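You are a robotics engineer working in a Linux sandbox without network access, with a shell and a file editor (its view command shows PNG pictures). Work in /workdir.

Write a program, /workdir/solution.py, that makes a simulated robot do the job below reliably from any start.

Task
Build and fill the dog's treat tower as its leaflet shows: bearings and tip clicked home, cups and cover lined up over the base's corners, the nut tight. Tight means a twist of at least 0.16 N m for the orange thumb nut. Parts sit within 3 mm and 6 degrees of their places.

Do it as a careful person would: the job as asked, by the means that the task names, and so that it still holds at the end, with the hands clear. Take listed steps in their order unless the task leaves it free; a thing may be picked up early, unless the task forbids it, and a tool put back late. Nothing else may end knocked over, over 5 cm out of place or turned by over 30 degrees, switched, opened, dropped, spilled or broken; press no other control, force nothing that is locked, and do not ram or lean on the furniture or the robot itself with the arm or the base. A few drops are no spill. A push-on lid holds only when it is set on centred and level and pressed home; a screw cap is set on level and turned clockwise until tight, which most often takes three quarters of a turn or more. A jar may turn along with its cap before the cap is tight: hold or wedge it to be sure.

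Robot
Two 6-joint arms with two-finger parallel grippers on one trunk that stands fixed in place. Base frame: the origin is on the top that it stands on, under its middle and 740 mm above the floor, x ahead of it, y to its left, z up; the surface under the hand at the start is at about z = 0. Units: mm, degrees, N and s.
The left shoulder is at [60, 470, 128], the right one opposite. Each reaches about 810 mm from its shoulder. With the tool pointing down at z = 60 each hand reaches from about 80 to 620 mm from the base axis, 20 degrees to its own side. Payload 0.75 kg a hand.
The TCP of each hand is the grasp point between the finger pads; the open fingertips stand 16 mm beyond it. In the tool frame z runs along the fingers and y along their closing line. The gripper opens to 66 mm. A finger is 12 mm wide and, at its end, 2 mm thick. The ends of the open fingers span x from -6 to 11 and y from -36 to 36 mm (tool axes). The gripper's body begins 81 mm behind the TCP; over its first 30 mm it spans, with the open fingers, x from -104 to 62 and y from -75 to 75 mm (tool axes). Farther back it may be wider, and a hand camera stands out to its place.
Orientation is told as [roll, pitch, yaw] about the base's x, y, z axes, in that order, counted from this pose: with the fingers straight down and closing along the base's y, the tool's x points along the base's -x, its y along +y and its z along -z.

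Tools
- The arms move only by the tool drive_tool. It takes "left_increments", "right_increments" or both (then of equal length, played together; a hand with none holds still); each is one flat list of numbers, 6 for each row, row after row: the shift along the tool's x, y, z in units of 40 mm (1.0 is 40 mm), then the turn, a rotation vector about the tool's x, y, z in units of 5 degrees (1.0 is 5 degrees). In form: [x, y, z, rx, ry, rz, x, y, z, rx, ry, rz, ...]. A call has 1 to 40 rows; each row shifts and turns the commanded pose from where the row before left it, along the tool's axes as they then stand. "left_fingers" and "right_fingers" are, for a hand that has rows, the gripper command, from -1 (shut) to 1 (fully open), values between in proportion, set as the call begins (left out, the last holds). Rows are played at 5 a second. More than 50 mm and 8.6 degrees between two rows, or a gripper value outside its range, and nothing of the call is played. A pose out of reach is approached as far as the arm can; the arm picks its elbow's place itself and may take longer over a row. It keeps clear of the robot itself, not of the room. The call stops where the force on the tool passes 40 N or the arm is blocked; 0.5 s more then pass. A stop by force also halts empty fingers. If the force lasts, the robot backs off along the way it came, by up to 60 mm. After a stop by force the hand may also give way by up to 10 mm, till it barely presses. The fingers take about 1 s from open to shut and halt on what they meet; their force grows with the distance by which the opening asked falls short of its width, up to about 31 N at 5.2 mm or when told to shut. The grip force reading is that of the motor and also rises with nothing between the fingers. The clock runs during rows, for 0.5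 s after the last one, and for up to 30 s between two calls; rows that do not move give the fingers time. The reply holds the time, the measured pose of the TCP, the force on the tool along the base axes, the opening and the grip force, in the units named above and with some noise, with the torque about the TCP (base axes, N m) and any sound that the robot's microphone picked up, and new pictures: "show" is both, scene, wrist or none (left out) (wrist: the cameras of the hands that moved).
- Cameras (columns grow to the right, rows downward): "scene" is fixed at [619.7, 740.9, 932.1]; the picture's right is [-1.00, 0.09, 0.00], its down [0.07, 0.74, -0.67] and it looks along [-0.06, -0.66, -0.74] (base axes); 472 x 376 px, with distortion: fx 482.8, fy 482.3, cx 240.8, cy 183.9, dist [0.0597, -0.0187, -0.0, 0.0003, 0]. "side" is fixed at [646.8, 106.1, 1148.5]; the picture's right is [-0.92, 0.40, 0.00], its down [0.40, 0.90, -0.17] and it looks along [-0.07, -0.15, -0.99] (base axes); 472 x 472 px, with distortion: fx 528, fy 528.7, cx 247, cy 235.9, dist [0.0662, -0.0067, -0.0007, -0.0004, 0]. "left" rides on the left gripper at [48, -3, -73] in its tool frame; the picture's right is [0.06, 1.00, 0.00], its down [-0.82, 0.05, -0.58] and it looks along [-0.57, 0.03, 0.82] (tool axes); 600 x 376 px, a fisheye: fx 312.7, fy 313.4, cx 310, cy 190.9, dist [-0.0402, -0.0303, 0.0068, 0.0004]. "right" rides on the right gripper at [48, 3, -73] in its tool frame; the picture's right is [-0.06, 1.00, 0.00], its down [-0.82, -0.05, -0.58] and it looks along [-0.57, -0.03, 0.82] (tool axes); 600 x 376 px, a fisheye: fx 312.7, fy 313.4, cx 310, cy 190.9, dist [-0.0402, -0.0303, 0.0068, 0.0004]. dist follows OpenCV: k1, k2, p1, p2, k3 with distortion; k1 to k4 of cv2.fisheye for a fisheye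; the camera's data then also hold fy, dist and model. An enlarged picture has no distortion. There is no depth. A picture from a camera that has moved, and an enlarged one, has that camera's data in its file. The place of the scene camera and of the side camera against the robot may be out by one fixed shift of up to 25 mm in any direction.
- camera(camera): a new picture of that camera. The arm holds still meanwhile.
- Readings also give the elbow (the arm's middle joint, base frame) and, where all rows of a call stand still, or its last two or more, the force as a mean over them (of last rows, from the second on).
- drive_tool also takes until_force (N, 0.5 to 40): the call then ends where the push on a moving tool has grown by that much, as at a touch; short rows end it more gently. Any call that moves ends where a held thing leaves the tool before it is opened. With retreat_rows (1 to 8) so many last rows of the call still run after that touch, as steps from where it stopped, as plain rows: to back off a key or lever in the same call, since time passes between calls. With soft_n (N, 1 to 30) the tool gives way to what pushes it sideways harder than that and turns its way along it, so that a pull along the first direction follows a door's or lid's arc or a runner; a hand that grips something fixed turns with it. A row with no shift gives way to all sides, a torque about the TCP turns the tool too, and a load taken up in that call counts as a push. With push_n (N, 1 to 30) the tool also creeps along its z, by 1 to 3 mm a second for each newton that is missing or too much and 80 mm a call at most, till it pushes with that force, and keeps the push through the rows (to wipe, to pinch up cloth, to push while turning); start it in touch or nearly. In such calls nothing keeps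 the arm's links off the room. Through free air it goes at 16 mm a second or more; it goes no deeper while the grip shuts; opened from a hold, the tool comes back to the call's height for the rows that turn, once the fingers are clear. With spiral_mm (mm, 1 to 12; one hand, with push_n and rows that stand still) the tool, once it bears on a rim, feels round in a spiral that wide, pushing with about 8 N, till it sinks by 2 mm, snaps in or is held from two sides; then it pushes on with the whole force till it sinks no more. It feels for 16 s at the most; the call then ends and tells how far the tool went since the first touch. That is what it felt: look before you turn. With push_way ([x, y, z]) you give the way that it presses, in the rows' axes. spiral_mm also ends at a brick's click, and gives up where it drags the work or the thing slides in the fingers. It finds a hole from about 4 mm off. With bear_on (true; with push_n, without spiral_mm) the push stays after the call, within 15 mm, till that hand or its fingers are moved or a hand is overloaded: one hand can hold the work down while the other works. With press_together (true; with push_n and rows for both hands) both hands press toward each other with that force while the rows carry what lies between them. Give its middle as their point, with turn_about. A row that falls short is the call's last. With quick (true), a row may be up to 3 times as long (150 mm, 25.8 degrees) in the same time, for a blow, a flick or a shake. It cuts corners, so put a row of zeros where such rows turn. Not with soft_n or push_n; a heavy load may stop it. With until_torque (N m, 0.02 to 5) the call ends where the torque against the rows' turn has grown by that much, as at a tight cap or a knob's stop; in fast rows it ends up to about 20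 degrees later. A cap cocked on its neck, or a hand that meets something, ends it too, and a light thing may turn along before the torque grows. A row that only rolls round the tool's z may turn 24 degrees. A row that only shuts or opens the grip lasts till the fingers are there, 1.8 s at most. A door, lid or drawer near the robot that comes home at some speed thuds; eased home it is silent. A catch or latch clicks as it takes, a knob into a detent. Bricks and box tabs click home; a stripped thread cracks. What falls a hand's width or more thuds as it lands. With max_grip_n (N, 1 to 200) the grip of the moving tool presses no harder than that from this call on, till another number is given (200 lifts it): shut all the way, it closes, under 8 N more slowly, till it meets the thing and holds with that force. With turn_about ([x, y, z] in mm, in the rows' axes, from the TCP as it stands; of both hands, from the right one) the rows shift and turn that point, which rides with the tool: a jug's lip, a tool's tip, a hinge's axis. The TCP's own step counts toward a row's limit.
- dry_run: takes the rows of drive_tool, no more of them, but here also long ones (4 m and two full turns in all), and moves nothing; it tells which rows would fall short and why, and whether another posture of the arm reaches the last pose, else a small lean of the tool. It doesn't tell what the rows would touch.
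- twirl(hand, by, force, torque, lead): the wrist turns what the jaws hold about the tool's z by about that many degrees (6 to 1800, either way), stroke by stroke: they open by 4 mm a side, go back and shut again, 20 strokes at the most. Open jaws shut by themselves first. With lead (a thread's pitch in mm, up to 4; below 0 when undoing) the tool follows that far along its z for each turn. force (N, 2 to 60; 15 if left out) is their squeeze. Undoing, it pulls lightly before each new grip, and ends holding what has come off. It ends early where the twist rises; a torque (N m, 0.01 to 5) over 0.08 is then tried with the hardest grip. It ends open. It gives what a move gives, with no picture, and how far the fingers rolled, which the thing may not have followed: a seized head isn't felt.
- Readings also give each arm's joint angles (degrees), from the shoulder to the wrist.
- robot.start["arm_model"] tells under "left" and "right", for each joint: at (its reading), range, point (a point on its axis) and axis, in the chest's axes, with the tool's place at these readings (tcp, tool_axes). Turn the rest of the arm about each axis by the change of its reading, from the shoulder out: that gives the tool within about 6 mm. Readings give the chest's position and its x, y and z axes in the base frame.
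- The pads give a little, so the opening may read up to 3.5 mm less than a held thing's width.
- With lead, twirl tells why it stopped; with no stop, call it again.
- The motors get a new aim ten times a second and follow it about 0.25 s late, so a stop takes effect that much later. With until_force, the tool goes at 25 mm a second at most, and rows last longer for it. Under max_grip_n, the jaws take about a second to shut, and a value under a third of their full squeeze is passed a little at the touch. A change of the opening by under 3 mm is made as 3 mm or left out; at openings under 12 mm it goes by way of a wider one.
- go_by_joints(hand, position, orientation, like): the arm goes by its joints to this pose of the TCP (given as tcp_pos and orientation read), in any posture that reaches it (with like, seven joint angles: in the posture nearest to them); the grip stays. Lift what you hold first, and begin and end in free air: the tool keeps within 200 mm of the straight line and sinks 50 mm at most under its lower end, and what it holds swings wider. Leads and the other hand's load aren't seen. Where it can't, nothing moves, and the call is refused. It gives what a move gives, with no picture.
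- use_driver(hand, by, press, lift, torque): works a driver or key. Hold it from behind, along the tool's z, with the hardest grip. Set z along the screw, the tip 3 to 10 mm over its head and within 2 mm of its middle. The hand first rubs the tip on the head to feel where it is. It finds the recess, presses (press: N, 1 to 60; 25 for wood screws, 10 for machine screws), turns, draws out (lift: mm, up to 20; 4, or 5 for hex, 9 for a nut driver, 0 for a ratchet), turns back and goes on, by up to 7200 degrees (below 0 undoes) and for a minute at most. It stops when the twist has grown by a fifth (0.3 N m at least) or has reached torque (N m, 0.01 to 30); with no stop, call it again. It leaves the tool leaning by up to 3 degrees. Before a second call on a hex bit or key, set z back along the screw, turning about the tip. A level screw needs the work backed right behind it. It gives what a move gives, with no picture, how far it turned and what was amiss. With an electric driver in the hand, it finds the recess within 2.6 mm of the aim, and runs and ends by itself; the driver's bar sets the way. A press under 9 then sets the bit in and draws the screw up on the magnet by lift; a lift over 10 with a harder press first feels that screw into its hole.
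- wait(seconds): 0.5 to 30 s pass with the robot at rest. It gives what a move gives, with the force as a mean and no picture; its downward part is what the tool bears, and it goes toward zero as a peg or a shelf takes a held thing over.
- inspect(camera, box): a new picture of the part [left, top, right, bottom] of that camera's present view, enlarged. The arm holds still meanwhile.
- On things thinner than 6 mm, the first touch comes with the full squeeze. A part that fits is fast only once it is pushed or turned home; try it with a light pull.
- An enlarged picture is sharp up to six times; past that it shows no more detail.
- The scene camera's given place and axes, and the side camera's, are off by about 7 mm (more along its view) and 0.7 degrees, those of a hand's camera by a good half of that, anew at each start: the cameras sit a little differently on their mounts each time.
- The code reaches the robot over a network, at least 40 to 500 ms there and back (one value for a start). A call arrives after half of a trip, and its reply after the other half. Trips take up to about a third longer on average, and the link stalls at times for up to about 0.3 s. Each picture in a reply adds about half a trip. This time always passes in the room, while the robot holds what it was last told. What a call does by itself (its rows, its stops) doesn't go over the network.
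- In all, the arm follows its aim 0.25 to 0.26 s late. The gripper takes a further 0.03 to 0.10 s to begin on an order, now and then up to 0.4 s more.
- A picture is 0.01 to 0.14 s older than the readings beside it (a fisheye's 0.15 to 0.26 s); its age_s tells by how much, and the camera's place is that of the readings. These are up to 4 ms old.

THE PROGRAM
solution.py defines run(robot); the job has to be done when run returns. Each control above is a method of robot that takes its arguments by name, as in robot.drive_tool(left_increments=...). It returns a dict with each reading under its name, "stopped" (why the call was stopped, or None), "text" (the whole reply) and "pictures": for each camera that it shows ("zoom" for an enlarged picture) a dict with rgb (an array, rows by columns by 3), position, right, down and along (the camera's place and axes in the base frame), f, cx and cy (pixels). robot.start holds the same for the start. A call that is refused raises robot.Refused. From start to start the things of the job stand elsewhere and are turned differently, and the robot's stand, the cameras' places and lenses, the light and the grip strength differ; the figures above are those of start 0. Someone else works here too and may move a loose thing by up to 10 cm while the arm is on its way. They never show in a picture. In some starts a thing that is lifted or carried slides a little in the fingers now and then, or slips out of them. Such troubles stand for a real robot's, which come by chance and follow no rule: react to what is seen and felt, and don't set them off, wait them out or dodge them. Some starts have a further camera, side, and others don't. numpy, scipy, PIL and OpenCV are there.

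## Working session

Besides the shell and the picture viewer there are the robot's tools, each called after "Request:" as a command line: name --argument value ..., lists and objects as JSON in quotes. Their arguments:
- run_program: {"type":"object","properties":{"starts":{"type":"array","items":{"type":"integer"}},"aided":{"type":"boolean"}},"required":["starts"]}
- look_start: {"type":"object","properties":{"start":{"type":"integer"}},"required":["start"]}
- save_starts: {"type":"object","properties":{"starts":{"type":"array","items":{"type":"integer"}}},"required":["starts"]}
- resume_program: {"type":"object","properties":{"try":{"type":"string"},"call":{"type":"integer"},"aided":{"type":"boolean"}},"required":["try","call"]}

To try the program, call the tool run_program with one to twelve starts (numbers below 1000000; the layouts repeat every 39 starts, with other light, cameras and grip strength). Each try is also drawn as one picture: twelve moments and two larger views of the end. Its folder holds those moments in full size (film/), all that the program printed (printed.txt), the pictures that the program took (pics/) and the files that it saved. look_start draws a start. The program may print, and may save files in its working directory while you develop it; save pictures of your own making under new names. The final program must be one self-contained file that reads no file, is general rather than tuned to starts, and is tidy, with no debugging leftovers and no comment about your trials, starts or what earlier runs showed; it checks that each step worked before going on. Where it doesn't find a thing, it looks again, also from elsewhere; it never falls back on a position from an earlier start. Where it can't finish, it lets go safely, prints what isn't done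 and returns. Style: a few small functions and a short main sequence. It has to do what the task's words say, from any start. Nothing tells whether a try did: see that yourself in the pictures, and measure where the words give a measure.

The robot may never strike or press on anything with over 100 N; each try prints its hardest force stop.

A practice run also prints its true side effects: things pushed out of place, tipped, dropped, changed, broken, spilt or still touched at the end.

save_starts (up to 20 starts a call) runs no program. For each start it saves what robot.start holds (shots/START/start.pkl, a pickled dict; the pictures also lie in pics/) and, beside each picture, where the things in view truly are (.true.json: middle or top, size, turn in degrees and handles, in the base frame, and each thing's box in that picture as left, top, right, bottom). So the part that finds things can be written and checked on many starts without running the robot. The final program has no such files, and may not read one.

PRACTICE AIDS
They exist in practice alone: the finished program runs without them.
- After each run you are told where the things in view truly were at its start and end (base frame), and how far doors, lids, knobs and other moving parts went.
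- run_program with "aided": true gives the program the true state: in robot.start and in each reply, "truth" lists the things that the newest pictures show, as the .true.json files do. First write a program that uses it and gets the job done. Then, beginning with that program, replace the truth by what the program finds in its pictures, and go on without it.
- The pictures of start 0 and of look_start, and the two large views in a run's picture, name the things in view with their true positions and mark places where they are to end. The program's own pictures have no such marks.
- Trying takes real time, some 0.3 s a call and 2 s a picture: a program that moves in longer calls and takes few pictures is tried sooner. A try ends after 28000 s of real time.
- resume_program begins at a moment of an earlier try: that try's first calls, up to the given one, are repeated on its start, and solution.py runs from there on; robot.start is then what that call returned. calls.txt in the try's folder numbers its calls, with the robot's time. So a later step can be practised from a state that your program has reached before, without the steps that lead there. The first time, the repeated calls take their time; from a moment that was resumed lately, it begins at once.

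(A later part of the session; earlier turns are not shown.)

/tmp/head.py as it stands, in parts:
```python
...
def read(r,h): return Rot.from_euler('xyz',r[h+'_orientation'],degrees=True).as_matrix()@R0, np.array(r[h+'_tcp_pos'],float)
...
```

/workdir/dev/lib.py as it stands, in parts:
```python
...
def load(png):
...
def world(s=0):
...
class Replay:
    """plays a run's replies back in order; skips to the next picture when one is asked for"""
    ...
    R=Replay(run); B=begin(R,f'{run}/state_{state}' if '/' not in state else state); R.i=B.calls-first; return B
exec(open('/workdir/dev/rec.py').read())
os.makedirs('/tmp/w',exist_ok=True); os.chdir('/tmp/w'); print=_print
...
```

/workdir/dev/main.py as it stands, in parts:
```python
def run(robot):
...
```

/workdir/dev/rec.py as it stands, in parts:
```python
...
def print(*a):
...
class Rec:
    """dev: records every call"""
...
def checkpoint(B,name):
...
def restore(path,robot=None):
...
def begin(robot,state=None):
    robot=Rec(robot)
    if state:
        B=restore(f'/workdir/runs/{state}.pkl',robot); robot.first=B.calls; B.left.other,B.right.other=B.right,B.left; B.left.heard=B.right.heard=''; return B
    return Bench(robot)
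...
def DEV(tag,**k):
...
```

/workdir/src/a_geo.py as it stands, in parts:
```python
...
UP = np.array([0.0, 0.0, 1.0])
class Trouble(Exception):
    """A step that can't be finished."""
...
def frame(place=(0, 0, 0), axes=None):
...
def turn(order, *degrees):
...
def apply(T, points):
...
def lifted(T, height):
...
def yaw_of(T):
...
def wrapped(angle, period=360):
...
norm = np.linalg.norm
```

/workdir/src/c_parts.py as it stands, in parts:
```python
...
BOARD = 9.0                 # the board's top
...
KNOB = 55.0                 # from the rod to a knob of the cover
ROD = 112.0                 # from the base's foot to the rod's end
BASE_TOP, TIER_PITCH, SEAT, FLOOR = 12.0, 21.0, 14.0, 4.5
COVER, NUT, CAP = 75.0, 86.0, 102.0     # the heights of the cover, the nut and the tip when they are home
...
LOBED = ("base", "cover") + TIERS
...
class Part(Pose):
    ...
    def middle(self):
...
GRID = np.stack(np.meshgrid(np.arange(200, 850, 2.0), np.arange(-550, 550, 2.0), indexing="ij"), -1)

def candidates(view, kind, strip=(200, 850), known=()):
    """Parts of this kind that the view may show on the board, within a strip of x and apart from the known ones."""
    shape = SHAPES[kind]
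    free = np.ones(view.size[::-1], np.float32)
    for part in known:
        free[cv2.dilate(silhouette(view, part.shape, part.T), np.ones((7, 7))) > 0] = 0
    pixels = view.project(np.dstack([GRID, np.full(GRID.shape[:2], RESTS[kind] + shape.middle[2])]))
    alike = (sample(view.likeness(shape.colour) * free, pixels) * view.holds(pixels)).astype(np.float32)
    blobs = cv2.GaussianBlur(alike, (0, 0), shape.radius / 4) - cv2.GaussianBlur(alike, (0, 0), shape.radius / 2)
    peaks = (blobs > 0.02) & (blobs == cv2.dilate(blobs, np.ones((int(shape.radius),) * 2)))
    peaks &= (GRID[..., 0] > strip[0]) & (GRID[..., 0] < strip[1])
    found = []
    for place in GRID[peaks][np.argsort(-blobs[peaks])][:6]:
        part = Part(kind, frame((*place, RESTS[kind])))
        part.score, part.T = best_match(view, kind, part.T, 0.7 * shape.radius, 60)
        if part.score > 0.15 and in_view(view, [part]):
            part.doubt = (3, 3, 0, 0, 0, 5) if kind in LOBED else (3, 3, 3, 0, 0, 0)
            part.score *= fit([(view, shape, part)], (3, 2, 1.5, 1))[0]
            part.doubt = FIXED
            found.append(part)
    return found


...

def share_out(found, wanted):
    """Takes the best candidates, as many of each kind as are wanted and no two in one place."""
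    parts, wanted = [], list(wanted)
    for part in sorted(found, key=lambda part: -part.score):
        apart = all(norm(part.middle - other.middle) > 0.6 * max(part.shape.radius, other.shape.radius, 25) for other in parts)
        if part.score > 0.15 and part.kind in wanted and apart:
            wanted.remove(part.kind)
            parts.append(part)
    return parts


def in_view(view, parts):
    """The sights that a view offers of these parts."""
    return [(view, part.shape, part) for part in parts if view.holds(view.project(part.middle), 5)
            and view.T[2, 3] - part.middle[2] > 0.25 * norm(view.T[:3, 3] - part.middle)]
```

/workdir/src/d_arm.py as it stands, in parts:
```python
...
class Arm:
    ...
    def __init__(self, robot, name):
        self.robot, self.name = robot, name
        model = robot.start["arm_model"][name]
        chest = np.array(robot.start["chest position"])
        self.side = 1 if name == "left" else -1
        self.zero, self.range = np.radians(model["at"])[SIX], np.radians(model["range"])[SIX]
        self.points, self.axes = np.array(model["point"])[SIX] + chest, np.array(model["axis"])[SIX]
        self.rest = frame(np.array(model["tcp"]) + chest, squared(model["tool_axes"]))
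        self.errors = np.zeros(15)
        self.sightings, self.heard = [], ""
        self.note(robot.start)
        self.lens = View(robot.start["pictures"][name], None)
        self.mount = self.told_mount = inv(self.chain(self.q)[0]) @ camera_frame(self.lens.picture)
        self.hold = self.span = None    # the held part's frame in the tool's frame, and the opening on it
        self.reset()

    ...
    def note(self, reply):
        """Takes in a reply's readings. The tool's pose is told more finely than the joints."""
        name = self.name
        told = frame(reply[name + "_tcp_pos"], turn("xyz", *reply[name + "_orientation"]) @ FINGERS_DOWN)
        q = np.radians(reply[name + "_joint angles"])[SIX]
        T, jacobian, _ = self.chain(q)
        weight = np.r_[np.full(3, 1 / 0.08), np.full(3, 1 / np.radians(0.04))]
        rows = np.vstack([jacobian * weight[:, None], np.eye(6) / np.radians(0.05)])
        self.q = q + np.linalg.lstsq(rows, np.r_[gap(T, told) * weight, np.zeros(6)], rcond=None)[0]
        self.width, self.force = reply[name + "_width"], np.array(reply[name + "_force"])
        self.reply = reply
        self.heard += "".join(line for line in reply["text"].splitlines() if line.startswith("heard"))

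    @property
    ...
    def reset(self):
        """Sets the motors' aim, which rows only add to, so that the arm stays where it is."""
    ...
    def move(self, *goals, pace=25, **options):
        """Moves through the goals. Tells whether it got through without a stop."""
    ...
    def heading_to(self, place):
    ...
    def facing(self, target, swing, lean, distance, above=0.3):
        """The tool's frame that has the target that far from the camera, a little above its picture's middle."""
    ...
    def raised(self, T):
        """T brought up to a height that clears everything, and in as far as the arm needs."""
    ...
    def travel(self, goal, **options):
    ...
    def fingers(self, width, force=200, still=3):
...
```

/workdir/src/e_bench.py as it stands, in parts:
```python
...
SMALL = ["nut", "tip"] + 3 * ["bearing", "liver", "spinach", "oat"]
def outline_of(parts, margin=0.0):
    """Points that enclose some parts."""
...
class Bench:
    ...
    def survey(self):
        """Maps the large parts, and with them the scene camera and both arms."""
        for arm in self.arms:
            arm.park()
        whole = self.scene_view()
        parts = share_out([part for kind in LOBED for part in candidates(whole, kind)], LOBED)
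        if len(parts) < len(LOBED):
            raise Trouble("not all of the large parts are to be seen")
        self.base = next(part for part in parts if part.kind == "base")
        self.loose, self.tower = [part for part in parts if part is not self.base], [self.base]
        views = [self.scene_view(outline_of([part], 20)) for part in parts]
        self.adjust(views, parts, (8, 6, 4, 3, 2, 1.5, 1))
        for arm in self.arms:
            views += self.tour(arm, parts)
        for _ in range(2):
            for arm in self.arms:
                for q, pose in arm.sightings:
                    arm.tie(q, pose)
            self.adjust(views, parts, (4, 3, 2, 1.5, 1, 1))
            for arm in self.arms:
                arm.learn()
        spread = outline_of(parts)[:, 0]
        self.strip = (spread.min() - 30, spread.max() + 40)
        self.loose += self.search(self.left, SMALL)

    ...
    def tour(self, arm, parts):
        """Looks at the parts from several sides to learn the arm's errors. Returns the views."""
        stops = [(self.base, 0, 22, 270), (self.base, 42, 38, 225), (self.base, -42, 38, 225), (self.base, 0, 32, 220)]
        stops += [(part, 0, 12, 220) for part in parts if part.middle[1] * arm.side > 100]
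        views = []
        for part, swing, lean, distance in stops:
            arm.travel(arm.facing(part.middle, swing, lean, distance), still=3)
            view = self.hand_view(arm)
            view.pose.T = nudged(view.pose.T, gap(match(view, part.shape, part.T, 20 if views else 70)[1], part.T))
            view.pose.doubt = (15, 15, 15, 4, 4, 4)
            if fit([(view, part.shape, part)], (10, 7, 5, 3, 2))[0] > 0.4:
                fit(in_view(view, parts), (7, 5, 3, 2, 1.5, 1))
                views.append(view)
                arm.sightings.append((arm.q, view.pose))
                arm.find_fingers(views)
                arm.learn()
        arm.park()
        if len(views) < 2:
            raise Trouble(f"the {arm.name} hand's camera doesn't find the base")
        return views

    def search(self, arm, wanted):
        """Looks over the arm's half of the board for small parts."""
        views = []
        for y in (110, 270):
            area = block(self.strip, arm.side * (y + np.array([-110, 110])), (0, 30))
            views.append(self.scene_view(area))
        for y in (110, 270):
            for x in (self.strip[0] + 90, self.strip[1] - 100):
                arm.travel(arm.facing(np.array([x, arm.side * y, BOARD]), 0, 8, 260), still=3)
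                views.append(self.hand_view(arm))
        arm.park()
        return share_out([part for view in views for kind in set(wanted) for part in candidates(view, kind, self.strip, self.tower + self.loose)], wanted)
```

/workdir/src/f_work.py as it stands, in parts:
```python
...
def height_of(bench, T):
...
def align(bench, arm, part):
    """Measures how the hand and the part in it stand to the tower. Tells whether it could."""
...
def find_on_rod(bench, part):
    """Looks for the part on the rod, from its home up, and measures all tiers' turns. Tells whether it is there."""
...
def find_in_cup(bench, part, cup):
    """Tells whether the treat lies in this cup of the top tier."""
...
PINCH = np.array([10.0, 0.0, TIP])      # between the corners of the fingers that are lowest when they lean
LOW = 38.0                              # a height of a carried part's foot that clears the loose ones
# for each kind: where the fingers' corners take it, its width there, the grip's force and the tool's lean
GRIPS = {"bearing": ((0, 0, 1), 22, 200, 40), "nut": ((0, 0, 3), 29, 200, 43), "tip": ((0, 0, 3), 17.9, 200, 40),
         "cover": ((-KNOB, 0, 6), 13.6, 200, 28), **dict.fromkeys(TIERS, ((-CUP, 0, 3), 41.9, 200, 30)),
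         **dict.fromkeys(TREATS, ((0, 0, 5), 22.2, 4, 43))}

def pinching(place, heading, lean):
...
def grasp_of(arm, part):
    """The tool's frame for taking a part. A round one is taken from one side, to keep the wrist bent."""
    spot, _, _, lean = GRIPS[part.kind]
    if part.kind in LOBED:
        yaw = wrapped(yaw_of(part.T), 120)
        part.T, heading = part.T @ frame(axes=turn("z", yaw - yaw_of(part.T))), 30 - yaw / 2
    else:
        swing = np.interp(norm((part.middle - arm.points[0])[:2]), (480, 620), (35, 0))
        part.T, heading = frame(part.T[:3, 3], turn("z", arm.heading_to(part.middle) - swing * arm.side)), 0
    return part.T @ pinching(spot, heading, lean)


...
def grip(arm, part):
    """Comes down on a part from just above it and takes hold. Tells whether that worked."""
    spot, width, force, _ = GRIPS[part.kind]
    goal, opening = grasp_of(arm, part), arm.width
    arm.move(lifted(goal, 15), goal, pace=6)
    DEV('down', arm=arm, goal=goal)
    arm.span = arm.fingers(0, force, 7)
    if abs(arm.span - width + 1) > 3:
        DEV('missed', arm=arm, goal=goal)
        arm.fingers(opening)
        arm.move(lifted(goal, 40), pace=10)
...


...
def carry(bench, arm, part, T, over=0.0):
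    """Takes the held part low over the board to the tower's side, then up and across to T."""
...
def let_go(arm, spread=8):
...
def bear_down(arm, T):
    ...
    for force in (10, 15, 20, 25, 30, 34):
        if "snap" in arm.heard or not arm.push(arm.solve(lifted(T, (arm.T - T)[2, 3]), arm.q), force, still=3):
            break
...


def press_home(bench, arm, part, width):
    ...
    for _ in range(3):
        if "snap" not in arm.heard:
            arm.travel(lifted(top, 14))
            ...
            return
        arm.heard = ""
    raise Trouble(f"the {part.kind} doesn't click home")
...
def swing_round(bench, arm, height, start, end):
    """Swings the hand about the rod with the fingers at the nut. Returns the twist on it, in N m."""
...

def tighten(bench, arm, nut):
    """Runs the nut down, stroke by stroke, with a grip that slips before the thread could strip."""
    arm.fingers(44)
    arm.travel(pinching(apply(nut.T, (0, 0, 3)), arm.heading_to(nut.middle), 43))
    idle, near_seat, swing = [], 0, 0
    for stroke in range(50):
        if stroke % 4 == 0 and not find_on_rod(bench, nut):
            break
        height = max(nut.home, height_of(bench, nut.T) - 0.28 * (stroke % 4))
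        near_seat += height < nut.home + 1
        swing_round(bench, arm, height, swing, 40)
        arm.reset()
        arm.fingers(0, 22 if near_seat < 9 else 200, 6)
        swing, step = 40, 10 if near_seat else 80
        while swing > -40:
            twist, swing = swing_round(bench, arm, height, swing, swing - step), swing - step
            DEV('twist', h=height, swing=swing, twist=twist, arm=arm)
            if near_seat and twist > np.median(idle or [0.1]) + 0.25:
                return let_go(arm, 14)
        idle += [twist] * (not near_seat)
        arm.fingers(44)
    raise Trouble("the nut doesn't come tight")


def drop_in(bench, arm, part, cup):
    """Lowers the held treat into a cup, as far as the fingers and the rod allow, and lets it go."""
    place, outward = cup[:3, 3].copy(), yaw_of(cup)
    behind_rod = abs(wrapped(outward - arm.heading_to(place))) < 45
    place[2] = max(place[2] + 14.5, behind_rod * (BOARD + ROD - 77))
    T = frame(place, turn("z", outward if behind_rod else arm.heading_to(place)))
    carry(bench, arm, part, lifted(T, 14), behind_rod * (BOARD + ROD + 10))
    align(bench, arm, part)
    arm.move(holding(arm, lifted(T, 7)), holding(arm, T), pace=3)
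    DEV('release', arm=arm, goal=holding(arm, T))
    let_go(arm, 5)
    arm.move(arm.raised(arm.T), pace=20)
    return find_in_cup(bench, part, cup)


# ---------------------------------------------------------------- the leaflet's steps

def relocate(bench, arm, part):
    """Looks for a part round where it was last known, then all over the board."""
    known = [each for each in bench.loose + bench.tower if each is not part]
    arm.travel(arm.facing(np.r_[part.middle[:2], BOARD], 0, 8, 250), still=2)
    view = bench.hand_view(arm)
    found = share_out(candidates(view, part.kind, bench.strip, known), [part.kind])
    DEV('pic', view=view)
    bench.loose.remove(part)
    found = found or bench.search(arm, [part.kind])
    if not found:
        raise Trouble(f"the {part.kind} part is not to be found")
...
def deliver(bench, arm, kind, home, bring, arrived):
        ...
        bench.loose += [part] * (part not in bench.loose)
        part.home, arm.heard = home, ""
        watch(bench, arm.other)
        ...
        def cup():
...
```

```bash
cd /workdir && python3 - <<'E'
import re
def sub(f,a,b):
    s=open(f).read(); assert s.count(a)==1,(f,a,s.count(a)); open(f,'w').write(s.replace(a,b))
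f='src/f_work.py'
sub(f,'''"cover": ((-KNOB, 0, 6), 13.6, 200, 28)''','''"cover": ((-KNOB, 0, 6), 13.6, 200, 22)''')
sub(f,'''((0, 0, 5), 22.2, 4, 43))}''','''((0, 0, 8), 22.2, 4, 43))}''')
sub(f,"30 - yaw / 2","38 - yaw / 2")
sub(f,"if abs(arm.span - width + 1) > 3:","if not 0.7 * width < arm.span < width + 2:")
s=open(f).read()
a=s.index('def drop_in'); b=s.index('# ---------------------------------------------------------------- the leaflet')
s=s[:a]+'''def drop_in(bench, arm, part, cup):
    """Lowers the held treat into a cup, as far as the fingers and the rod allow, and lets it go."""
    spot, _, _, lean = GRIPS[part.kind]
    place, heading = apply(cup, (0, 0, RIM - 3)), arm.heading_to(cup[:3, 3])
    behind_rod = abs(wrapped(yaw_of(cup) - heading)) < 45
    if behind_rod:
        place[2], heading = max(place[2], BOARD + ROD - 80), yaw_of(cup)
    carry(bench, arm, part, frame(place + (16 - spot[2]) * UP, turn("z", heading)), behind_rod * (BOARD + ROD + 10))
    align(bench, arm, part)
    goal = pinching(place, heading, lean)
    goal[:2, 3] += (place - apply(goal @ arm.hold, part.shape.middle))[:2]
    arm.move(lifted(goal, 10), goal, pace=3)
    DEV('release', arm=arm, goal=goal)
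    let_go(arm, 4)
    arm.move(arm.raised(arm.T), pace=20)
    return find_in_cup(bench, part, cup)


'''+s[b:]
a=s.index('def tighten'); b=s.index('def drop_in')
s=s[:a]+'''def tighten(bench, arm, nut):
    """Runs the nut down, stroke by stroke, with a grip that slips before the thread could strip."""
    arm.fingers(44)
    arm.travel(pinching(apply(nut.T, (0, 0, 3)), arm.heading_to(nut.middle), 43))
    (first, last), idle, near_seat, swing = STROKE, [], 0, 0
    for stroke in range(60):
        if stroke % 4 == 0 and not find_on_rod(bench, nut):
            break
        height = max(nut.home, height_of(bench, nut.T) - 0.24 * (stroke % 4))
        near_seat += height < nut.home + 1
        swing_round(bench, arm, height, swing, first)
        arm.reset()
        arm.fingers(0, 22 if near_seat < 10 else 200, 6)
        swing, step = first, 10 if near_seat else first - last
        while swing > last:
            twist, swing = swing_round(bench, arm, height, swing, swing - step), swing - step
            DEV('twist', h=height, swing=swing, twist=twist, arm=arm)
            if near_seat and twist > np.median(idle or [0.1]) + 0.25:
                return let_go(arm, 14)
        idle += [twist] * (not near_seat)
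        arm.fingers(44)
    raise Trouble("the nut doesn't come tight")


'''+s[b:]
s=s.replace('''LOW = 38.0                              # a height of a carried part's foot that clears the loose ones
''','''LOW = 38.0                              # a height of a carried part's foot that clears the loose ones
STROKE = (22, -48)                      # the left hand's swing about the nut; farther round it nears the leaflet
''')
s=s.replace('"snap" in arm.heard','arm.clicked').replace('"snap" not in arm.heard','not arm.clicked').replace('arm.heard = ""','arm.clicked = False').replace('part.home, arm.heard = home, ""','part.home, arm.clicked = home, False')
open(f,'w').write(s)
f='src/d_arm.py'
sub(f,'self.sightings, self.heard = [], ""','self.sightings, self.clicked = [], False')
sub(f,'''        self.heard += "".join(line for line in reply["text"].splitlines() if line.startswith("heard"))
''','''        heard = "".join(line for line in reply["text"].splitlines() if line.startswith("heard"))
        self.clicked = (self.clicked or "snap" in heard) and "pop" not in heard
''')
f='src/c_parts.py'
sub(f,'BASE_TOP, TIER_PITCH, SEAT, FLOOR = 12.0, 21.0, 14.0, 4.5','BASE_TOP, TIER_PITCH = 12.0, 21.0\nSEAT, FLOOR, RIM = 14.0, 4.5, 20.0      # the heights in a tier of its bearing, and of its cups\' floors and rims')
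f='src/e_bench.py'
sub(f,"(self.base, 42, 38, 225), (self.base, -42, 38, 225)","(self.base, 25, 30, 225), (self.base, -45, 38, 225)")
sub(f,"arm.facing(part.middle, swing, lean, distance)","arm.facing(part.middle, swing * arm.side, lean, distance)")
sub('dev/rec.py',"B.left.heard=B.right.heard=''","B.left.clicked=B.right.clicked=False")
E
grep -n "heard\|clicked" src/*.py; grep -h "^twist" runs/036_start3/detail.txt | tail -32 | awk '{printf "%s/%s/%s ",$3,$4,$5}'; echo; for s in 2 5 6 7 8 9 22; do grep -h "^twist" runs/036_start$s/detail.txt | tail -7 | awk '{printf "%s/%s/%s ",$3,$4,$5}'; echo; done
```

```text
src/d_arm.py:34:        self.sightings, self.clicked = [], False
src/d_arm.py:103:        heard = "".join(line for line in reply["text"].splitlines() if line.startswith("heard"))
src/d_arm.py:104:        self.clicked = (self.clicked or "snap" in heard) and "pop" not in heard
src/f_work.py:226:        if arm.clicked or not arm.push(arm.solve(lifted(T, (arm.T - T)[2, 3]), arm.q), force, still=3):
src/f_work.py:233:    """Presses a part on the rod with the fingers' corners, this far apart, till it has clicked home."""
src/f_work.py:237:        if not arm.clicked:
src/f_work.py:243:        if find_on_rod(bench, part) and height_of(bench, part.T) < part.home + (2 if arm.clicked else 0.5):
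src/f_work.py:245:        arm.clicked = False
src/f_work.py:348:        part.home, arm.clicked = home, False
89.3/-40/0.13 89.0/-40/0.11 88.7/-40/0.13 88.4/-40/0.10 88.0/-40/0.09 87.7/-40/0.08 87.5/-40/0.12 87.2/-40/0.09 86.9/30/0.10 86.9/20/0.09 86.9/10/0.04 86.9/0/-0.01 86.9/-10/0.03 86.9/-20/0.07 86.9/-30/0.08 86.9/-40/0.14 86.6/30/0.12 86.6/20/0.09 86.6/10/0.06 86.6/0/0.05 86.6/-10/0.08 86.6/-20/0.06 86.6/-30/0.07 86.6/-40/0.11 86.4/30/0.09 86.4/20/0.08 86.4/10/0.07 86.4/0/0.00 86.4/-10/0.07 86.4/-20/0.19 86.4/-30/0.33 86.4/-40/0.44 
86.3/20/0.06 86.3/10/0.02 86.3/0/0.07 86.3/-10/0.05 86.3/-20/0.24 86.3/-30/0.30 86.3/-40/0.51 
86.2/20/0.17 86.2/10/0.29 86.2/0/0.14 86.2/-10/0.11 86.2/-20/0.05 86.2/-30/0.36 86.2/-40/0.41 
86.2/0/0.15 86.2/-10/0.05 86.2/-20/0.04 86.2/-30/0.28 86.2/-40/0.29 86.0/30/0.12 86.0/20/0.42 
86.3/10/0.07 86.3/0/0.11 86.3/-10/0.20 86.3/-20/0.12 86.3/-30/0.16 86.3/-40/0.29 86.0/30/0.34 
86.3/20/0.09 86.3/10/0.08 86.3/0/0.19 86.3/-10/0.15 86.3/-20/0.02 86.3/-30/0.25 86.3/-40/0.41 
86.3/20/0.07 86.3/10/0.05 86.3/0/0.05 86.3/-10/0.05 86.3/-20/0.21 86.3/-30/0.24 86.3/-40/0.48 
86.2/20/0.05 86.2/10/0.05 86.2/0/-0.04 86.2/-10/0.15 86.2/-20/0.25 86.2/-30/0.28 86.2/-40/0.40 
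```

```bash
cd /workdir && python3 - <<'E'
def sub(f,a,b):
    s=open(f).read(); assert s.count(a)==1,(f,a,s.count(a)); open(f,'w').write(s.replace(a,b))
f='src/f_work.py'
sub(f,"(first, last), idle, near_seat, swing = STROKE, [], 0, 0","(first, last), idle, near_seat, tight, swing = STROKE, [], 0, 0, 0")
sub(f,'''            if near_seat and twist > np.median(idle or [0.1]) + 0.25:
''','''            tight += near_seat and twist > np.median(idle or [0.1]) + 0.25
            if tight == 2:
''')
E
cat > /tmp/s4.py <<'E'
import sys,glob; sys.path.insert(0,'/workdir/dev')
from lib import *
from multiprocessing import Pool
def one(run):
    B=restore(f'/workdir/runs/{run}/state_finding_the_parts.pkl'); s=int(run.split('start')[1])
    R=Replay(run); B=Bench(Rec(R)); V=[]; pic=B.picture
    def p(*a,**k): V.append(pic(*a,**k)); return V[-1]
    B.picture=p; Bench.search_=Bench.search
    try: B.survey()
    except Exception as e: print(run,e); return
    del B.picture; B.V=V[-6:]; B.loose=[p for p in B.loose if p.kind in LOBED]
    checkpoint(B,f'/workdir/dev/surv/{run}')
os.makedirs('/workdir/dev/surv',exist_ok=True)
runs=[os.path.basename(d) for d in sorted(glob.glob('/workdir/runs/03[56]_start*'))]
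for r in runs: one(r)
E
sed -i 's/(self.base, 25, 30, 225), (self.base, -45, 38, 225)/&/' src/e_bench.py; time python3 /tmp/s4.py; ls dev/surv | wc -l
```

```text
STOP call 13 stopped in row 15 (left hand): the arm was blocked (forearm on something outside); the commanded pose is now t
18
real	3m21.666s
user	4m31.498s
sys	0m4.580s
```

```bash
cd /workdir && python3 - <<'E'
def sub(f,a,b):
    s=open(f).read(); assert s.count(a)==1,(f,a,s.count(a)); open(f,'w').write(s.replace(a,b))
f='src/c_parts.py'
sub(f,'''def candidates(view, kind, strip=(200, 850), known=()):
    """Parts of this kind that the view may show on the board, within a strip of x and apart from the known ones."""''','''def candidates(view, kind, area=((200, 850), (-550, 550)), known=()):
    """Parts of this kind that the view may show on the board, within ranges of x and y and apart from the known ones."""''')
sub(f,'''    peaks &= (GRID[..., 0] > strip[0]) & (GRID[..., 0] < strip[1])
''','''    peaks &= ((GRID > np.min(area, axis=1)) & (GRID < np.max(area, axis=1))).all(-1)
''')
sub(f,"[:6]","[:8]")
E
cat > /tmp/s5.py <<'E'
import sys,glob; sys.path.insert(0,'/workdir/dev')
from lib import *
from multiprocessing import Pool
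def one(f):
    B=restore(f); s=int(f.split('start')[1][:-4]); o=(B.base.T[:3,3]-world(s)[4][1][:3,3])
    sp=outline_of(B.loose+B.tower)[:,0]; area=((sp.min()-30,sp.max()+10),(B.base.middle[1]-30,B.base.middle[1]+420))
    out=[]
    for iv,v in enumerate(B.V):
        for k in set(SMALL):
            for p in candidates(v,k,area,B.loose+B.tower):
                d,kk=min((norm((T[:3,3]+o-p.T[:3,3])[:2]),n) for n,T in world(s))
                out.append((iv,k,p.T[:3,3],p.middle,p.score,kk if d<12 else None,d))
    return s,out
if __name__=='__main__':
    R=Pool(2).map(one,sorted(glob.glob('/workdir/dev/surv/*.pkl'))); pickle.dump(R,open('/tmp/cands.pkl','wb'))
E
time python3 /tmp/s5.py; cat > /tmp/s6.py <<'E'
import pickle,numpy as np
from numpy.linalg import norm
for s,C in pickle.load(open('/tmp/cands.pkl','rb')):
    def votes(c): return sum(max([d[4] for d in C if d[0]==iv and d[1]==c[1] and norm(d[3]-c[3])<10],default=0) for iv in range(6))
    line=''
    for name,f in (('best',lambda c:c[4]),('votes',votes)):
        T={}
        for c in C:
            if c[5]==c[1]: key=(c[1],)+tuple(next((k[1:] for k in T if k[0]==c[1] and norm(np.array(k[1:])-c[2][:2])<20),c[2][:2])); T[key]=max(T.get(key,0),f(c))
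        worst=min(T.items(),key=lambda t:t[1]); fp=max([c for c in C if c[5] is None],key=f,default=None)
        conf=max([(f(c)/max([f(d) for d in C if d[1]==c[5]==d[5] and norm(d[3]-c[3])<20],default=1e-3),c[1],c[5]) for c in C if c[5] and c[5]!=c[1]],default=(0,'',''))
        line+=' | %s n=%d worst %s %.2f fp %s %.2f conf %.2f %s<-%s'%(name,len(T),worst[0][0],worst[1],fp and fp[1],f(fp) if fp else 0,*conf)
    print(s,line)
E
python3 /tmp/s6.py
```

```text
20  | best n=14 worst bearing 0.58 fp bearing 0.45 conf 0.91 bearing<-tip | votes n=14 worst bearing 1.07 fp bearing 0.81 conf 0.67 bearing<-tip
22  | best n=14 worst bearing 0.58 fp oat 0.31 conf 0.92 bearing<-tip | votes n=14 worst bearing 1.67 fp oat 0.46 conf 0.78 bearing<-tip
24  | best n=14 worst nut 0.56 fp oat 0.20 conf 0.83 bearing<-tip | votes n=14 worst bearing 1.11 fp oat 0.21 conf 0.67 bearing<-tip
30  | best n=14 worst oat 0.43 fp oat 0.23 conf 0.82 tip<-bearing | votes n=14 worst bearing 0.90 fp oat 0.44 conf 0.68 bearing<-tip
37  | best n=14 worst bearing 0.59 fp oat 0.18 conf 0.83 tip<-bearing | votes n=14 worst bearing 1.19 fp tip 0.44 conf 0.67 bearing<-tip
5  | best n=14 worst bearing 0.51 fp bearing 0.36 conf 0.84 tip<-bearing | votes n=14 worst bearing 0.82 fp bearing 0.70 conf 0.59 bearing<-tip
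10  | best n=14 worst bearing 0.51 fp oat 0.20 conf 0.85 bearing<-tip | votes n=14 worst bearing 1.44 fp oat 0.40 conf 0.73 bearing<-tip
2  | best n=14 worst bearing 0.49 fp bearing 0.32 conf 0.88 tip<-bearing | votes n=14 worst bearing 1.41 fp bearing 0.79 conf 0.61 bearing<-tip
22  | best n=14 worst bearing 0.58 fp oat 0.23 conf 0.85 bearing<-tip | votes n=14 worst bearing 1.67 fp oat 0.36 conf 0.71 bearing<-tip
24  | best n=14 worst nut 0.55 fp oat 0.18 conf 0.83 bearing<-tip | votes n=14 worst bearing 1.16 fp oat 0.27 conf 0.66 bearing<-tip
3  | best n=14 worst nut 0.65 fp tip 0.33 conf 0.94 bearing<-tip | votes n=14 worst bearing 1.66 fp oat 0.49 conf 0.75 bearing<-tip
30  | best n=14 worst oat 0.44 fp oat 0.18 conf 0.75 tip<-bearing | votes n=14 worst bearing 0.92 fp oat 0.48 conf 0.67 bearing<-tip
4  | best n=14 worst bearing 0.55 fp oat 0.25 conf 0.86 bearing<-tip | votes n=14 worst bearing 1.10 fp oat 0.38 conf 0.75 bearing<-tip
5  | best n=14 worst nut 0.41 fp bearing 0.36 conf 0.88 bearing<-tip | votes n=14 worst bearing 0.82 fp bearing 0.69 conf 0.60 bearing<-tip
6  | best n=14 worst bearing 0.57 fp oat 0.22 conf 0.94 bearing<-tip | votes n=14 worst bearing 1.64 fp oat 0.35 conf 0.79 bearing<-tip
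7  | best n=14 worst bearing 0.48 fp oat 0.21 conf 0.83 bearing<-tip | votes n=14 worst bearing 1.48 fp oat 0.53 conf 0.72 bearing<-tip
8  | best n=14 worst bearing 0.51 fp oat 0.23 conf 0.82 bearing<-tip | votes n=14 worst bearing 1.04 fp oat 0.37 conf 0.76 bearing<-tip
9  | best n=14 worst bearing 0.53 fp oat 0.20 conf 0.85 tip<-bearing | votes n=14 worst bearing 1.49 fp liver 0.31 conf 0.82 bearing<-tip
real	0m18.672s
user	0m33.332s
sys	0m2.963s
```

```bash
cd /workdir && python3 - <<'E'
def sub(f,a,b):
    s=open(f).read(); assert s.count(a)==1,(f,a,s.count(a)); open(f,'w').write(s.replace(a,b))
f='src/c_parts.py'
s=open(f).read(); a=s.index('def share_out'); b=s.index('def in_view')
s=s[:a]+'''def share_out(found, wanted):
    """Takes the candidates that most views agree on, as many of each kind as are wanted and no two in one place."""
    def votes(part):
        return sum(other.score for other in found + [part] if other.kind == part.kind and norm(other.middle - part.middle) < 10)

    parts, wanted = [], list(wanted)
    for part in sorted(found, key=votes, reverse=True):
        apart = all(norm(part.middle - other.middle) > 0.6 * max(part.shape.radius, other.shape.radius, 25) for other in parts)
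        if part.score > 0.15 and part.kind in wanted and apart:
            wanted.remove(part.kind)
            parts.append(part)
    return parts


'''+s[b:]
open(f,'w').write(s)
sub(f,"            found.append(part)\n    return found\n","            found += [part] * all(norm(part.middle - other.middle) > 5 for other in found)\n    return found\n")
f='src/e_bench.py'
sub(f,"(spread.min() - 30, spread.max() + 40)","(spread.min() - 30, spread.max() + 10)")
sub(f,"self.strip[1] - 100","self.strip[1] - 70")
sub(f,'''        return share_out([part for view in views for kind in set(wanted) for part in candidates(view, kind, self.strip, self.tower + self.loose)], wanted)
''','''        return self.spot(arm, views, wanted)

    def spot(self, arm, views, wanted):
        """The wanted parts that these views show on the arm's half of the board, apart from the known ones."""
        area, known = (self.strip, self.base.middle[1] + arm.side * np.array([-120, 430])), self.tower + self.loose
        return share_out([part for view in views for kind in set(wanted) for part in candidates(view, kind, area, known)], wanted)
''')
f='src/f_work.py'
sub(f,'''    known = [each for each in bench.loose + bench.tower if each is not part]
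''','''    bench.loose.remove(part)
''')
sub(f,'''    found = share_out(candidates(view, part.kind, bench.strip, known), [part.kind])
    DEV('pic', view=view)
    bench.loose.remove(part)
    found = found or bench.search(arm, [part.kind])
''','''    DEV('pic', view=view)
    found = bench.spot(arm, [view], [part.kind]) or bench.search(arm, [part.kind])
''')
E
cat > /tmp/s7.py <<'E'
import sys,glob; sys.path.insert(0,'/workdir/dev')
from lib import *
for f in sorted(glob.glob('/workdir/dev/surv/*.pkl')):
    B=restore(f); s=int(f.split('start')[1][:-4]); o=(B.base.T[:3,3]-world(s)[4][1][:3,3])
    sp=outline_of(B.loose+B.tower)[:,0]; B.strip=(sp.min()-30,sp.max()+10)
    P=B.spot(B.left,B.V,SMALL); E=[min(norm((T[:3,3]+o-p.T[:3,3])[:2]) for n,T in world(s) if n==p.kind) for p in P]
    print(s,len(P),'%.1f'%max(E),P[np.argmax(E)].kind,end=' | ')
E
python3 /tmp/s7.py; python3 dev/build.py dev/rec.py dev/main.py; cp -r src bak/src_6
```

```text
20 14 4.0 liver | 22 14 4.0 spinach | 24 14 3.0 oat | 30 14 3.0 liver | 37 14 2.8 bearing | 5 14 11.0 liver | 10 14 3.1 oat | 2 14 3.4 liver | 22 14 3.9 spinach | 24 14 2.9 oat | 3 14 5.5 liver | 30 14 2.2 spinach | 4 14 3.3 oat | 5 14 11.0 liver | 6 14 2.9 oat | 7 14 4.6 oat | 8 14 6.6 oat | 9 14 6.3 oat | 
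```

Request:
run_program --starts '[4,24,10,30,31,28,11,12,13,20,33,37]'

```text
start 4: the simulator could not run this start; take another

start 24: the simulator could not run this start; take another

start 10: the simulator could not run this start; take another

start 30: the program ran to its end; ended at 1556 s after 939 calls; force stops 0; side effects: none; picture: runs/037_start30/film.png
truly, at the start (base frame, mm): cup tier middle [601.0, -170.0, 19.0], turned 90.0 degrees; liver treat middle [625.0, 195.0, 17.0], turned 90.0 degrees; liver treat middle [570.0, 255.0, 17.0], turned 140.0 degrees; liver treat middle [515.0, 315.0, 17.0], turned -170.0 degrees; cup tier middle [455.0, -315.0, 19.0], turned 90.0 degrees; spinach treat middle [570.0, 195.0, 17.0], turned 115.0 degrees; spinach treat middle [515.0, 255.0, 17.0], turned 165.0 degrees; spinach treat middle [625.0, 315.0, 17.0], turned -145.0 degrees; cup tier middle [601.0, -315.0, 19.0], turned 90.0 degrees; oat treat middle [515.0, 195.0, 17.0], turned 140.0 degrees; oat treat middle [625.0, 255.0, 17.0], turned -170.0 degrees; oat treat middle [570.0, 315.0, 17.0], turned -120.0 degrees; treat tower cover middle [455.0, -170.0, 17.0], turned 90.0 degrees; skate bearing middle [430.0, 180.0, 19.0], turned 90.0 degrees; skate bearing middle [430.0, 240.0, 19.0], turned 90.0 degrees; skate bearing middle [430.0, 300.0, 19.0], turned 90.0 degrees
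truly, at the end (base frame, mm): cup tier middle [493.0, -8.0, 31.0], turned 89.0 degrees; liver treat middle [530.0, -51.0, 32.0], turned 55.0 degrees; liver treat middle [530.0, 33.0, 32.0], turned 142.0 degrees; liver treat middle [457.0, -8.0, 32.0], turned -167.0 degrees; cup tier middle [493.0, -9.0, 52.0], turned 89.0 degrees; spinach treat middle [528.0, -50.0, 53.0], turned 100.0 degrees; spinach treat middle [528.0, 32.0, 53.0], turned -177.0 degrees; spinach treat middle [456.0, -7.0, 53.0], turned -167.0 degrees; cup tier middle [493.0, -9.0, 73.0], turned 90.0 degrees; oat treat middle [529.0, -49.0, 74.0], turned 136.0 degrees; oat treat middle [527.0, 34.0, 74.0], turned 180.0 degrees; oat treat middle [456.0, -8.0, 74.0], turned -126.0 degrees; treat tower cover middle [493.0, -9.0, 92.0], turned 90.0 degrees; skate bearing middle [505.0, -9.0, 39.0], turned 118.0 degrees; skate bearing middle [505.0, -9.0, 60.0], turned 95.0 degrees; skate bearing middle [505.0, -9.0, 81.0], turned 97.0 degrees
SUMMARY from 00:46:32, 3452 s {'go_by_joints': 83, 'drive_tool': 2195, 'camera': 26, 'inspect': 489} cpu 101: 18 parts, worst 0.26 | BIND  | BIND  | BIND  | STOP 422  the held thing left the tool; | SLIP pink [  53.02 -207.25   26.75] | found [ 568.09 -278.59    9.  ]

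start 31: the program ran to its end; ended at 1923 s after 981 calls; force stops 0; side effects: none; picture: runs/037_start31/film.png
truly, at the start (base frame, mm): cup tier middle [601.0, -170.0, 19.0], turned 90.0 degrees; liver treat middle [625.0, 195.0, 17.0], turned 90.0 degrees; liver treat middle [570.0, 255.0, 17.0], turned 140.0 degrees; liver treat middle [515.0, 315.0, 17.0], turned -170.0 degrees; cup tier middle [455.0, -315.0, 19.0], turned 90.0 degrees; spinach treat middle [570.0, 195.0, 17.0], turned 115.0 degrees; spinach treat middle [515.0, 255.0, 17.0], turned 165.0 degrees; spinach treat middle [625.0, 315.0, 17.0], turned -145.0 degrees; cup tier middle [601.0, -315.0, 19.0], turned 90.0 degrees; oat treat middle [515.0, 195.0, 17.0], turned 140.0 degrees; oat treat middle [625.0, 255.0, 17.0], turned -170.0 degrees; oat treat middle [570.0, 315.0, 17.0], turned -120.0 degrees; treat tower cover middle [455.0, -170.0, 17.0], turned 90.0 degrees; skate bearing middle [430.0, 180.0, 19.0], turned 90.0 degrees; skate bearing middle [430.0, 240.0, 19.0], turned 90.0 degrees; skate bearing middle [430.0, 300.0, 19.0], turned 90.0 degrees
truly, at the end (base frame, mm): cup tier middle [493.0, -9.0, 31.0], turned 90.0 degrees; liver treat middle [529.0, -51.0, 32.0], turned 43.0 degrees; liver treat middle [529.0, 31.0, 32.0], turned 131.0 degrees; liver treat middle [457.0, -9.0, 32.0], turned -172.0 degrees; cup tier middle [494.0, -9.0, 52.0], turned 91.0 degrees; spinach treat middle [531.0, -51.0, 53.0], turned 89.0 degrees; spinach treat middle [528.0, 32.0, 53.0], turned 175.0 degrees; spinach treat middle [458.0, -10.0, 53.0], turned -176.0 degrees; cup tier middle [494.0, -10.0, 73.0], turned 92.0 degrees; oat treat middle [532.0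, -51.0, 74.0], turned 132.0 degrees; oat treat middle [527.0, 32.0, 74.0], turned 170.0 degrees; oat treat middle [458.0, -10.0, 74.0], turned -135.0 degrees; treat tower cover middle [494.0, -9.0, 92.0], turned 90.0 degrees; skate bearing middle [505.0, -9.0, 39.0], turned 109.0 degrees; skate bearing middle [506.0, -9.0, 60.0], turned 104.0 degrees; skate bearing middle [506.0, -9.0, 81.0], turned 101.0 degrees
SUMMARY from 00:46:33, 4240 s {'go_by_joints': 102, 'drive_tool': 2737, 'camera': 26, 'inspect': 752} cpu 106: 18 parts, worst 0.41 | BIND  | BIND  | BIND  | BIND

start 28: the program ran to its end; ended at 1444 s after 922 calls; force stops 0; side effects: none; picture: runs/037_start28/film.png
truly, at the start (base frame, mm): cup tier middle [601.0, -170.0, 19.0], turned 90.0 degrees; liver treat middle [625.0, 195.0, 17.0], turned 90.0 degrees; liver treat middle [570.0, 255.0, 17.0], turned 140.0 degrees; liver treat middle [515.0, 315.0, 17.0], turned -170.0 degrees; cup tier middle [455.0, -315.0, 19.0], turned 90.0 degrees; spinach treat middle [570.0, 195.0, 17.0], turned 115.0 degrees; spinach treat middle [515.0, 255.0, 17.0], turned 165.0 degrees; spinach treat middle [625.0, 315.0, 17.0], turned -145.0 degrees; cup tier middle [601.0, -315.0, 19.0], turned 90.0 degrees; oat treat middle [515.0, 195.0, 17.0], turned 140.0 degrees; oat treat middle [625.0, 255.0, 17.0], turned -170.0 degrees; oat treat middle [570.0, 315.0, 17.0], turned -120.0 degrees; treat tower cover middle [455.0, -170.0, 17.0], turned 90.0 degrees; skate bearing middle [430.0, 180.0, 19.0], turned 90.0 degrees; skate bearing middle [430.0, 240.0, 19.0], turned 90.0 degrees; skate bearing middle [430.0, 300.0, 19.0], turned 90.0 degrees
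truly, at the end (base frame, mm): cup tier middle [493.0, -9.0, 31.0], turned 89.0 degrees; liver treat middle [528.0, -52.0, 32.0], turned 53.0 degrees; liver treat middle [528.0, 31.0, 32.0], turned 136.0 degrees; liver treat middle [455.0, -10.0, 32.0], turned -168.0 degrees; cup tier middle [492.0, -9.0, 52.0], turned 88.0 degrees; spinach treat middle [526.0, -53.0, 53.0], turned 94.0 degrees; spinach treat middle [529.0, 30.0, 53.0], turned 177.0 degrees; spinach treat middle [457.0, -8.0, 53.0], turned -172.0 degrees; cup tier middle [493.0, -9.0, 73.0], turned 88.0 degrees; oat treat middle [527.0, -53.0, 74.0], turned 133.0 degrees; oat treat middle [530.0, 32.0, 74.0], turned 172.0 degrees; oat treat middle [457.0, -9.0, 74.0], turned -131.0 degrees; treat tower cover middle [493.0, -10.0, 92.0], turned 89.0 degrees; skate bearing middle [505.0, -10.0, 39.0], turned 118.0 degrees; skate bearing middle [504.0, -10.0, 60.0], turned 104.0 degrees; skate bearing middle [505.0, -10.0, 81.0], turned 97.0 degrees
SUMMARY from 00:46:33, 3212 s {'go_by_joints': 79, 'drive_tool': 2074, 'camera': 23, 'inspect': 378} cpu 102: 18 parts, worst 0.38 | BIND  | found [ 543.96 -307.36    9.  ]

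start 11: the program ran to its end; ended at 1587 s after 947 calls; force stops 0; side effects: none; picture: runs/037_start11/film.png
truly, at the start (base frame, mm): cup tier middle [601.0, -170.0, 19.0], turned 90.0 degrees; liver treat middle [625.0, 195.0, 17.0], turned 90.0 degrees; liver treat middle [570.0, 255.0, 17.0], turned 140.0 degrees; liver treat middle [515.0, 315.0, 17.0], turned -170.0 degrees; cup tier middle [455.0, -315.0, 19.0], turned 90.0 degrees; spinach treat middle [570.0, 195.0, 17.0], turned 115.0 degrees; spinach treat middle [515.0, 255.0, 17.0], turned 165.0 degrees; spinach treat middle [625.0, 315.0, 17.0], turned -145.0 degrees; cup tier middle [601.0, -315.0, 19.0], turned 90.0 degrees; oat treat middle [515.0, 195.0, 17.0], turned 140.0 degrees; oat treat middle [625.0, 255.0, 17.0], turned -170.0 degrees; oat treat middle [570.0, 315.0, 17.0], turned -120.0 degrees; treat tower cover middle [455.0, -170.0, 17.0], turned 90.0 degrees; skate bearing middle [430.0, 180.0, 19.0], turned 90.0 degrees; skate bearing middle [430.0, 240.0, 19.0], turned 90.0 degrees; skate bearing middle [430.0, 300.0, 19.0], turned 90.0 degrees
truly, at the end (base frame, mm): cup tier middle [493.0, -9.0, 31.0], turned 88.0 degrees; liver treat middle [529.0, -51.0, 32.0], turned 60.0 degrees; liver treat middle [530.0, 31.0, 32.0], turned 141.0 degrees; liver treat middle [456.0, -9.0, 32.0], turned -168.0 degrees; cup tier middle [493.0, -10.0, 52.0], turned 89.0 degrees; spinach treat middle [527.0, -51.0, 53.0], turned 102.0 degrees; spinach treat middle [528.0, 30.0, 53.0], turned -180.0 degrees; spinach treat middle [456.0, -8.0, 52.0], turned -166.0 degrees; cup tier middle [493.0, -9.0, 73.0], turned 89.0 degrees; oat treat middle [526.0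, -50.0, 73.0], turned 135.0 degrees; oat treat middle [529.0, 32.0, 74.0], turned 176.0 degrees; oat treat middle [456.0, -8.0, 73.0], turned -129.0 degrees; treat tower cover middle [493.0, -10.0, 92.0], turned 90.0 degrees; skate bearing middle [505.0, -10.0, 39.0], turned 129.0 degrees; skate bearing middle [505.0, -10.0, 60.0], turned 106.0 degrees; skate bearing middle [505.0, -10.0, 81.0], turned 93.0 degrees
SUMMARY from 00:46:49, 3446 s {'go_by_joints': 85, 'drive_tool': 2272, 'camera': 23, 'inspect': 412} cpu 99: 18 parts, worst 0.50 | found [ 504.6 -147.     9. ]

start 12: the program ran to its end; ended at 1557 s after 908 calls; force stops 0; side effects: none; picture: runs/037_start12/film.png
truly, at the start (base frame, mm): cup tier middle [601.0, -170.0, 19.0], turned 90.0 degrees; liver treat middle [625.0, 195.0, 17.0], turned 90.0 degrees; liver treat middle [570.0, 255.0, 17.0], turned 140.0 degrees; liver treat middle [515.0, 315.0, 17.0], turned -170.0 degrees; cup tier middle [455.0, -315.0, 19.0], turned 90.0 degrees; spinach treat middle [570.0, 195.0, 17.0], turned 115.0 degrees; spinach treat middle [515.0, 255.0, 17.0], turned 165.0 degrees; spinach treat middle [625.0, 315.0, 17.0], turned -145.0 degrees; cup tier middle [601.0, -315.0, 19.0], turned 90.0 degrees; oat treat middle [515.0, 195.0, 17.0], turned 140.0 degrees; oat treat middle [625.0, 255.0, 17.0], turned -170.0 degrees; oat treat middle [570.0, 315.0, 17.0], turned -120.0 degrees; treat tower cover middle [455.0, -170.0, 17.0], turned 90.0 degrees; skate bearing middle [430.0, 180.0, 19.0], turned 90.0 degrees; skate bearing middle [430.0, 240.0, 19.0], turned 90.0 degrees; skate bearing middle [430.0, 300.0, 19.0], turned 90.0 degrees
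truly, at the end (base frame, mm): cup tier middle [493.0, -10.0, 31.0], turned 90.0 degrees; liver treat middle [531.0, -49.0, 32.0], turned 50.0 degrees; liver treat middle [529.0, 33.0, 32.0], turned 140.0 degrees; liver treat middle [456.0, -10.0, 32.0], turned -168.0 degrees; cup tier middle [493.0, -10.0, 52.0], turned 90.0 degrees; spinach treat middle [528.0, -51.0, 53.0], turned 98.0 degrees; spinach treat middle [528.0, 33.0, 53.0], turned -178.0 degrees; spinach treat middle [457.0, -9.0, 53.0], turned -170.0 degrees; cup tier middle [493.0, -10.0, 73.0], turned 90.0 degrees; oat treat middle [529.0, -52.0, 74.0], turned 137.0 degrees; oat treat middle [525.0, 32.0, 74.0], turned 179.0 degrees; oat treat middle [458.0, -10.0, 74.0], turned -124.0 degrees; treat tower cover middle [494.0, -10.0, 92.0], turned 91.0 degrees; skate bearing middle [505.0, -10.0, 39.0], turned 119.0 degrees; skate bearing middle [505.0, -10.0, 60.0], turned 105.0 degrees; skate bearing middle [505.0, -10.0, 81.0], turned 96.0 degrees
SUMMARY from 00:46:50, 3356 s {'go_by_joints': 87, 'drive_tool': 2222, 'camera': 23, 'inspect': 452} cpu 95: 18 parts, worst 0.28

start 13: the program ran to its end; ended at 1542 s after 947 calls; force stops 0; side effects: none; picture: runs/037_start13/film.png
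truly, at the start (base frame, mm): cup tier middle [601.0, -170.0, 19.0], turned 90.0 degrees; liver treat middle [625.0, 195.0, 17.0], turned 90.0 degrees; liver treat middle [570.0, 255.0, 17.0], turned 140.0 degrees; liver treat middle [515.0, 315.0, 17.0], turned -170.0 degrees; cup tier middle [455.0, -315.0, 19.0], turned 90.0 degrees; spinach treat middle [570.0, 195.0, 17.0], turned 115.0 degrees; spinach treat middle [515.0, 255.0, 17.0], turned 165.0 degrees; spinach treat middle [625.0, 315.0, 17.0], turned -145.0 degrees; cup tier middle [601.0, -315.0, 19.0], turned 90.0 degrees; oat treat middle [515.0, 195.0, 17.0], turned 140.0 degrees; oat treat middle [625.0, 255.0, 17.0], turned -170.0 degrees; oat treat middle [570.0, 315.0, 17.0], turned -120.0 degrees; treat tower cover middle [455.0, -170.0, 17.0], turned 90.0 degrees; skate bearing middle [430.0, 180.0, 19.0], turned 90.0 degrees; skate bearing middle [430.0, 240.0, 19.0], turned 90.0 degrees; skate bearing middle [430.0, 300.0, 19.0], turned 90.0 degrees
truly, at the end (base frame, mm): cup tier middle [493.0, -11.0, 31.0], turned 89.0 degrees; liver treat middle [529.0, -55.0, 32.0], turned 52.0 degrees; liver treat middle [529.0, 30.0, 32.0], turned 134.0 degrees; liver treat middle [457.0, -11.0, 32.0], turned -168.0 degrees; cup tier middle [493.0, -11.0, 52.0], turned 89.0 degrees; spinach treat middle [528.0, -54.0, 53.0], turned 93.0 degrees; spinach treat middle [528.0, 32.0, 53.0], turned 177.0 degrees; spinach treat middle [457.0, -9.0, 53.0], turned -174.0 degrees; cup tier middle [494.0, -10.0, 73.0], turned 89.0 degrees; oat treat middle [529.0, -54.0, 74.0], turned 133.0 degrees; oat treat middle [530.0, 31.0, 74.0], turned 172.0 degrees; oat treat middle [456.0, -10.0, 74.0],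 turned -131.0 degrees; treat tower cover middle [494.0, -10.0, 92.0], turned 89.0 degrees; skate bearing middle [505.0, -11.0, 39.0], turned 121.0 degrees; skate bearing middle [505.0, -11.0, 60.0], turned 109.0 degrees; skate bearing middle [506.0, -11.0, 81.0], turned 92.0 degrees
SUMMARY from 00:47:10, 3450 s {'go_by_joints': 82, 'drive_tool': 2212, 'camera': 23, 'inspect': 481} cpu 100: 18 parts, worst 0.37 | BIND  | BIND

start 20: the simulator could not run this start; take another

start 33: the program ran to its end; ended at 1925 s after 961 calls; force stops 0; side effects: none; picture: runs/037_start33/film.png
truly, at the start (base frame, mm): cup tier middle [551.0, -220.0, 19.0], turned 90.0 degrees; liver treat middle [575.0, 145.0, 17.0], turned 90.0 degrees; liver treat middle [520.0, 205.0, 17.0], turned 140.0 degrees; liver treat middle [465.0, 265.0, 17.0], turned -170.0 degrees; cup tier middle [405.0, -365.0, 19.0], turned 90.0 degrees; spinach treat middle [520.0, 145.0, 17.0], turned 115.0 degrees; spinach treat middle [465.0, 205.0, 17.0], turned 165.0 degrees; spinach treat middle [575.0, 265.0, 17.0], turned -145.0 degrees; cup tier middle [551.0, -365.0, 19.0], turned 90.0 degrees; oat treat middle [465.0, 145.0, 17.0], turned 140.0 degrees; oat treat middle [575.0, 205.0, 17.0], turned -170.0 degrees; oat treat middle [520.0, 265.0, 17.0], turned -120.0 degrees; treat tower cover middle [405.0, -220.0, 17.0], turned 90.0 degrees; skate bearing middle [380.0, 130.0, 19.0], turned 90.0 degrees; skate bearing middle [380.0, 190.0, 19.0], turned 90.0 degrees; skate bearing middle [380.0, 250.0, 19.0], turned 90.0 degrees
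truly, at the end (base frame, mm): cup tier middle [444.0, -58.0, 31.0], turned 90.0 degrees; liver treat middle [479.0, -99.0, 32.0], turned 67.0 degrees; liver treat middle [479.0, -17.0, 32.0], turned 144.0 degrees; liver treat middle [407.0, -58.0, 32.0], turned -163.0 degrees; cup tier middle [443.0, -57.0, 52.0], turned 88.0 degrees; spinach treat middle [478.0, -99.0, 53.0], turned 104.0 degrees; spinach treat middle [478.0, -16.0, 53.0], turned -177.0 degrees; spinach treat middle [406.0, -57.0, 53.0], turned -162.0 degrees; cup tier middle [444.0, -58.0, 73.0], turned 90.0 degrees; oat treat middle [479.0, -100.0, 74.0], turned 144.0 degrees; oat treat middle [478.0, -16.0, 74.0], turned 179.0 degrees; oat treat middle [406.0, -58.0, 74.0], turned -123.0 degrees; treat tower cover middle [444.0, -58.0, 92.0], turned 90.0 degrees; skate bearing middle [456.0, -58.0, 39.0], turned 119.0 degrees; skate bearing middle [455.0, -58.0, 60.0], turned 120.0 degrees; skate bearing middle [456.0, -58.0, 81.0], turned 113.0 degrees
SUMMARY from 00:46:52, 4112 s {'go_by_joints': 101, 'drive_tool': 2690, 'camera': 24, 'inspect': 640} cpu 103: 18 parts, worst 0.35 | BIND  | BIND  | BIND  | BIND  | BIND  | BIND  | BIND  | BIND

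start 37: the simulator could not run this start; take another
```

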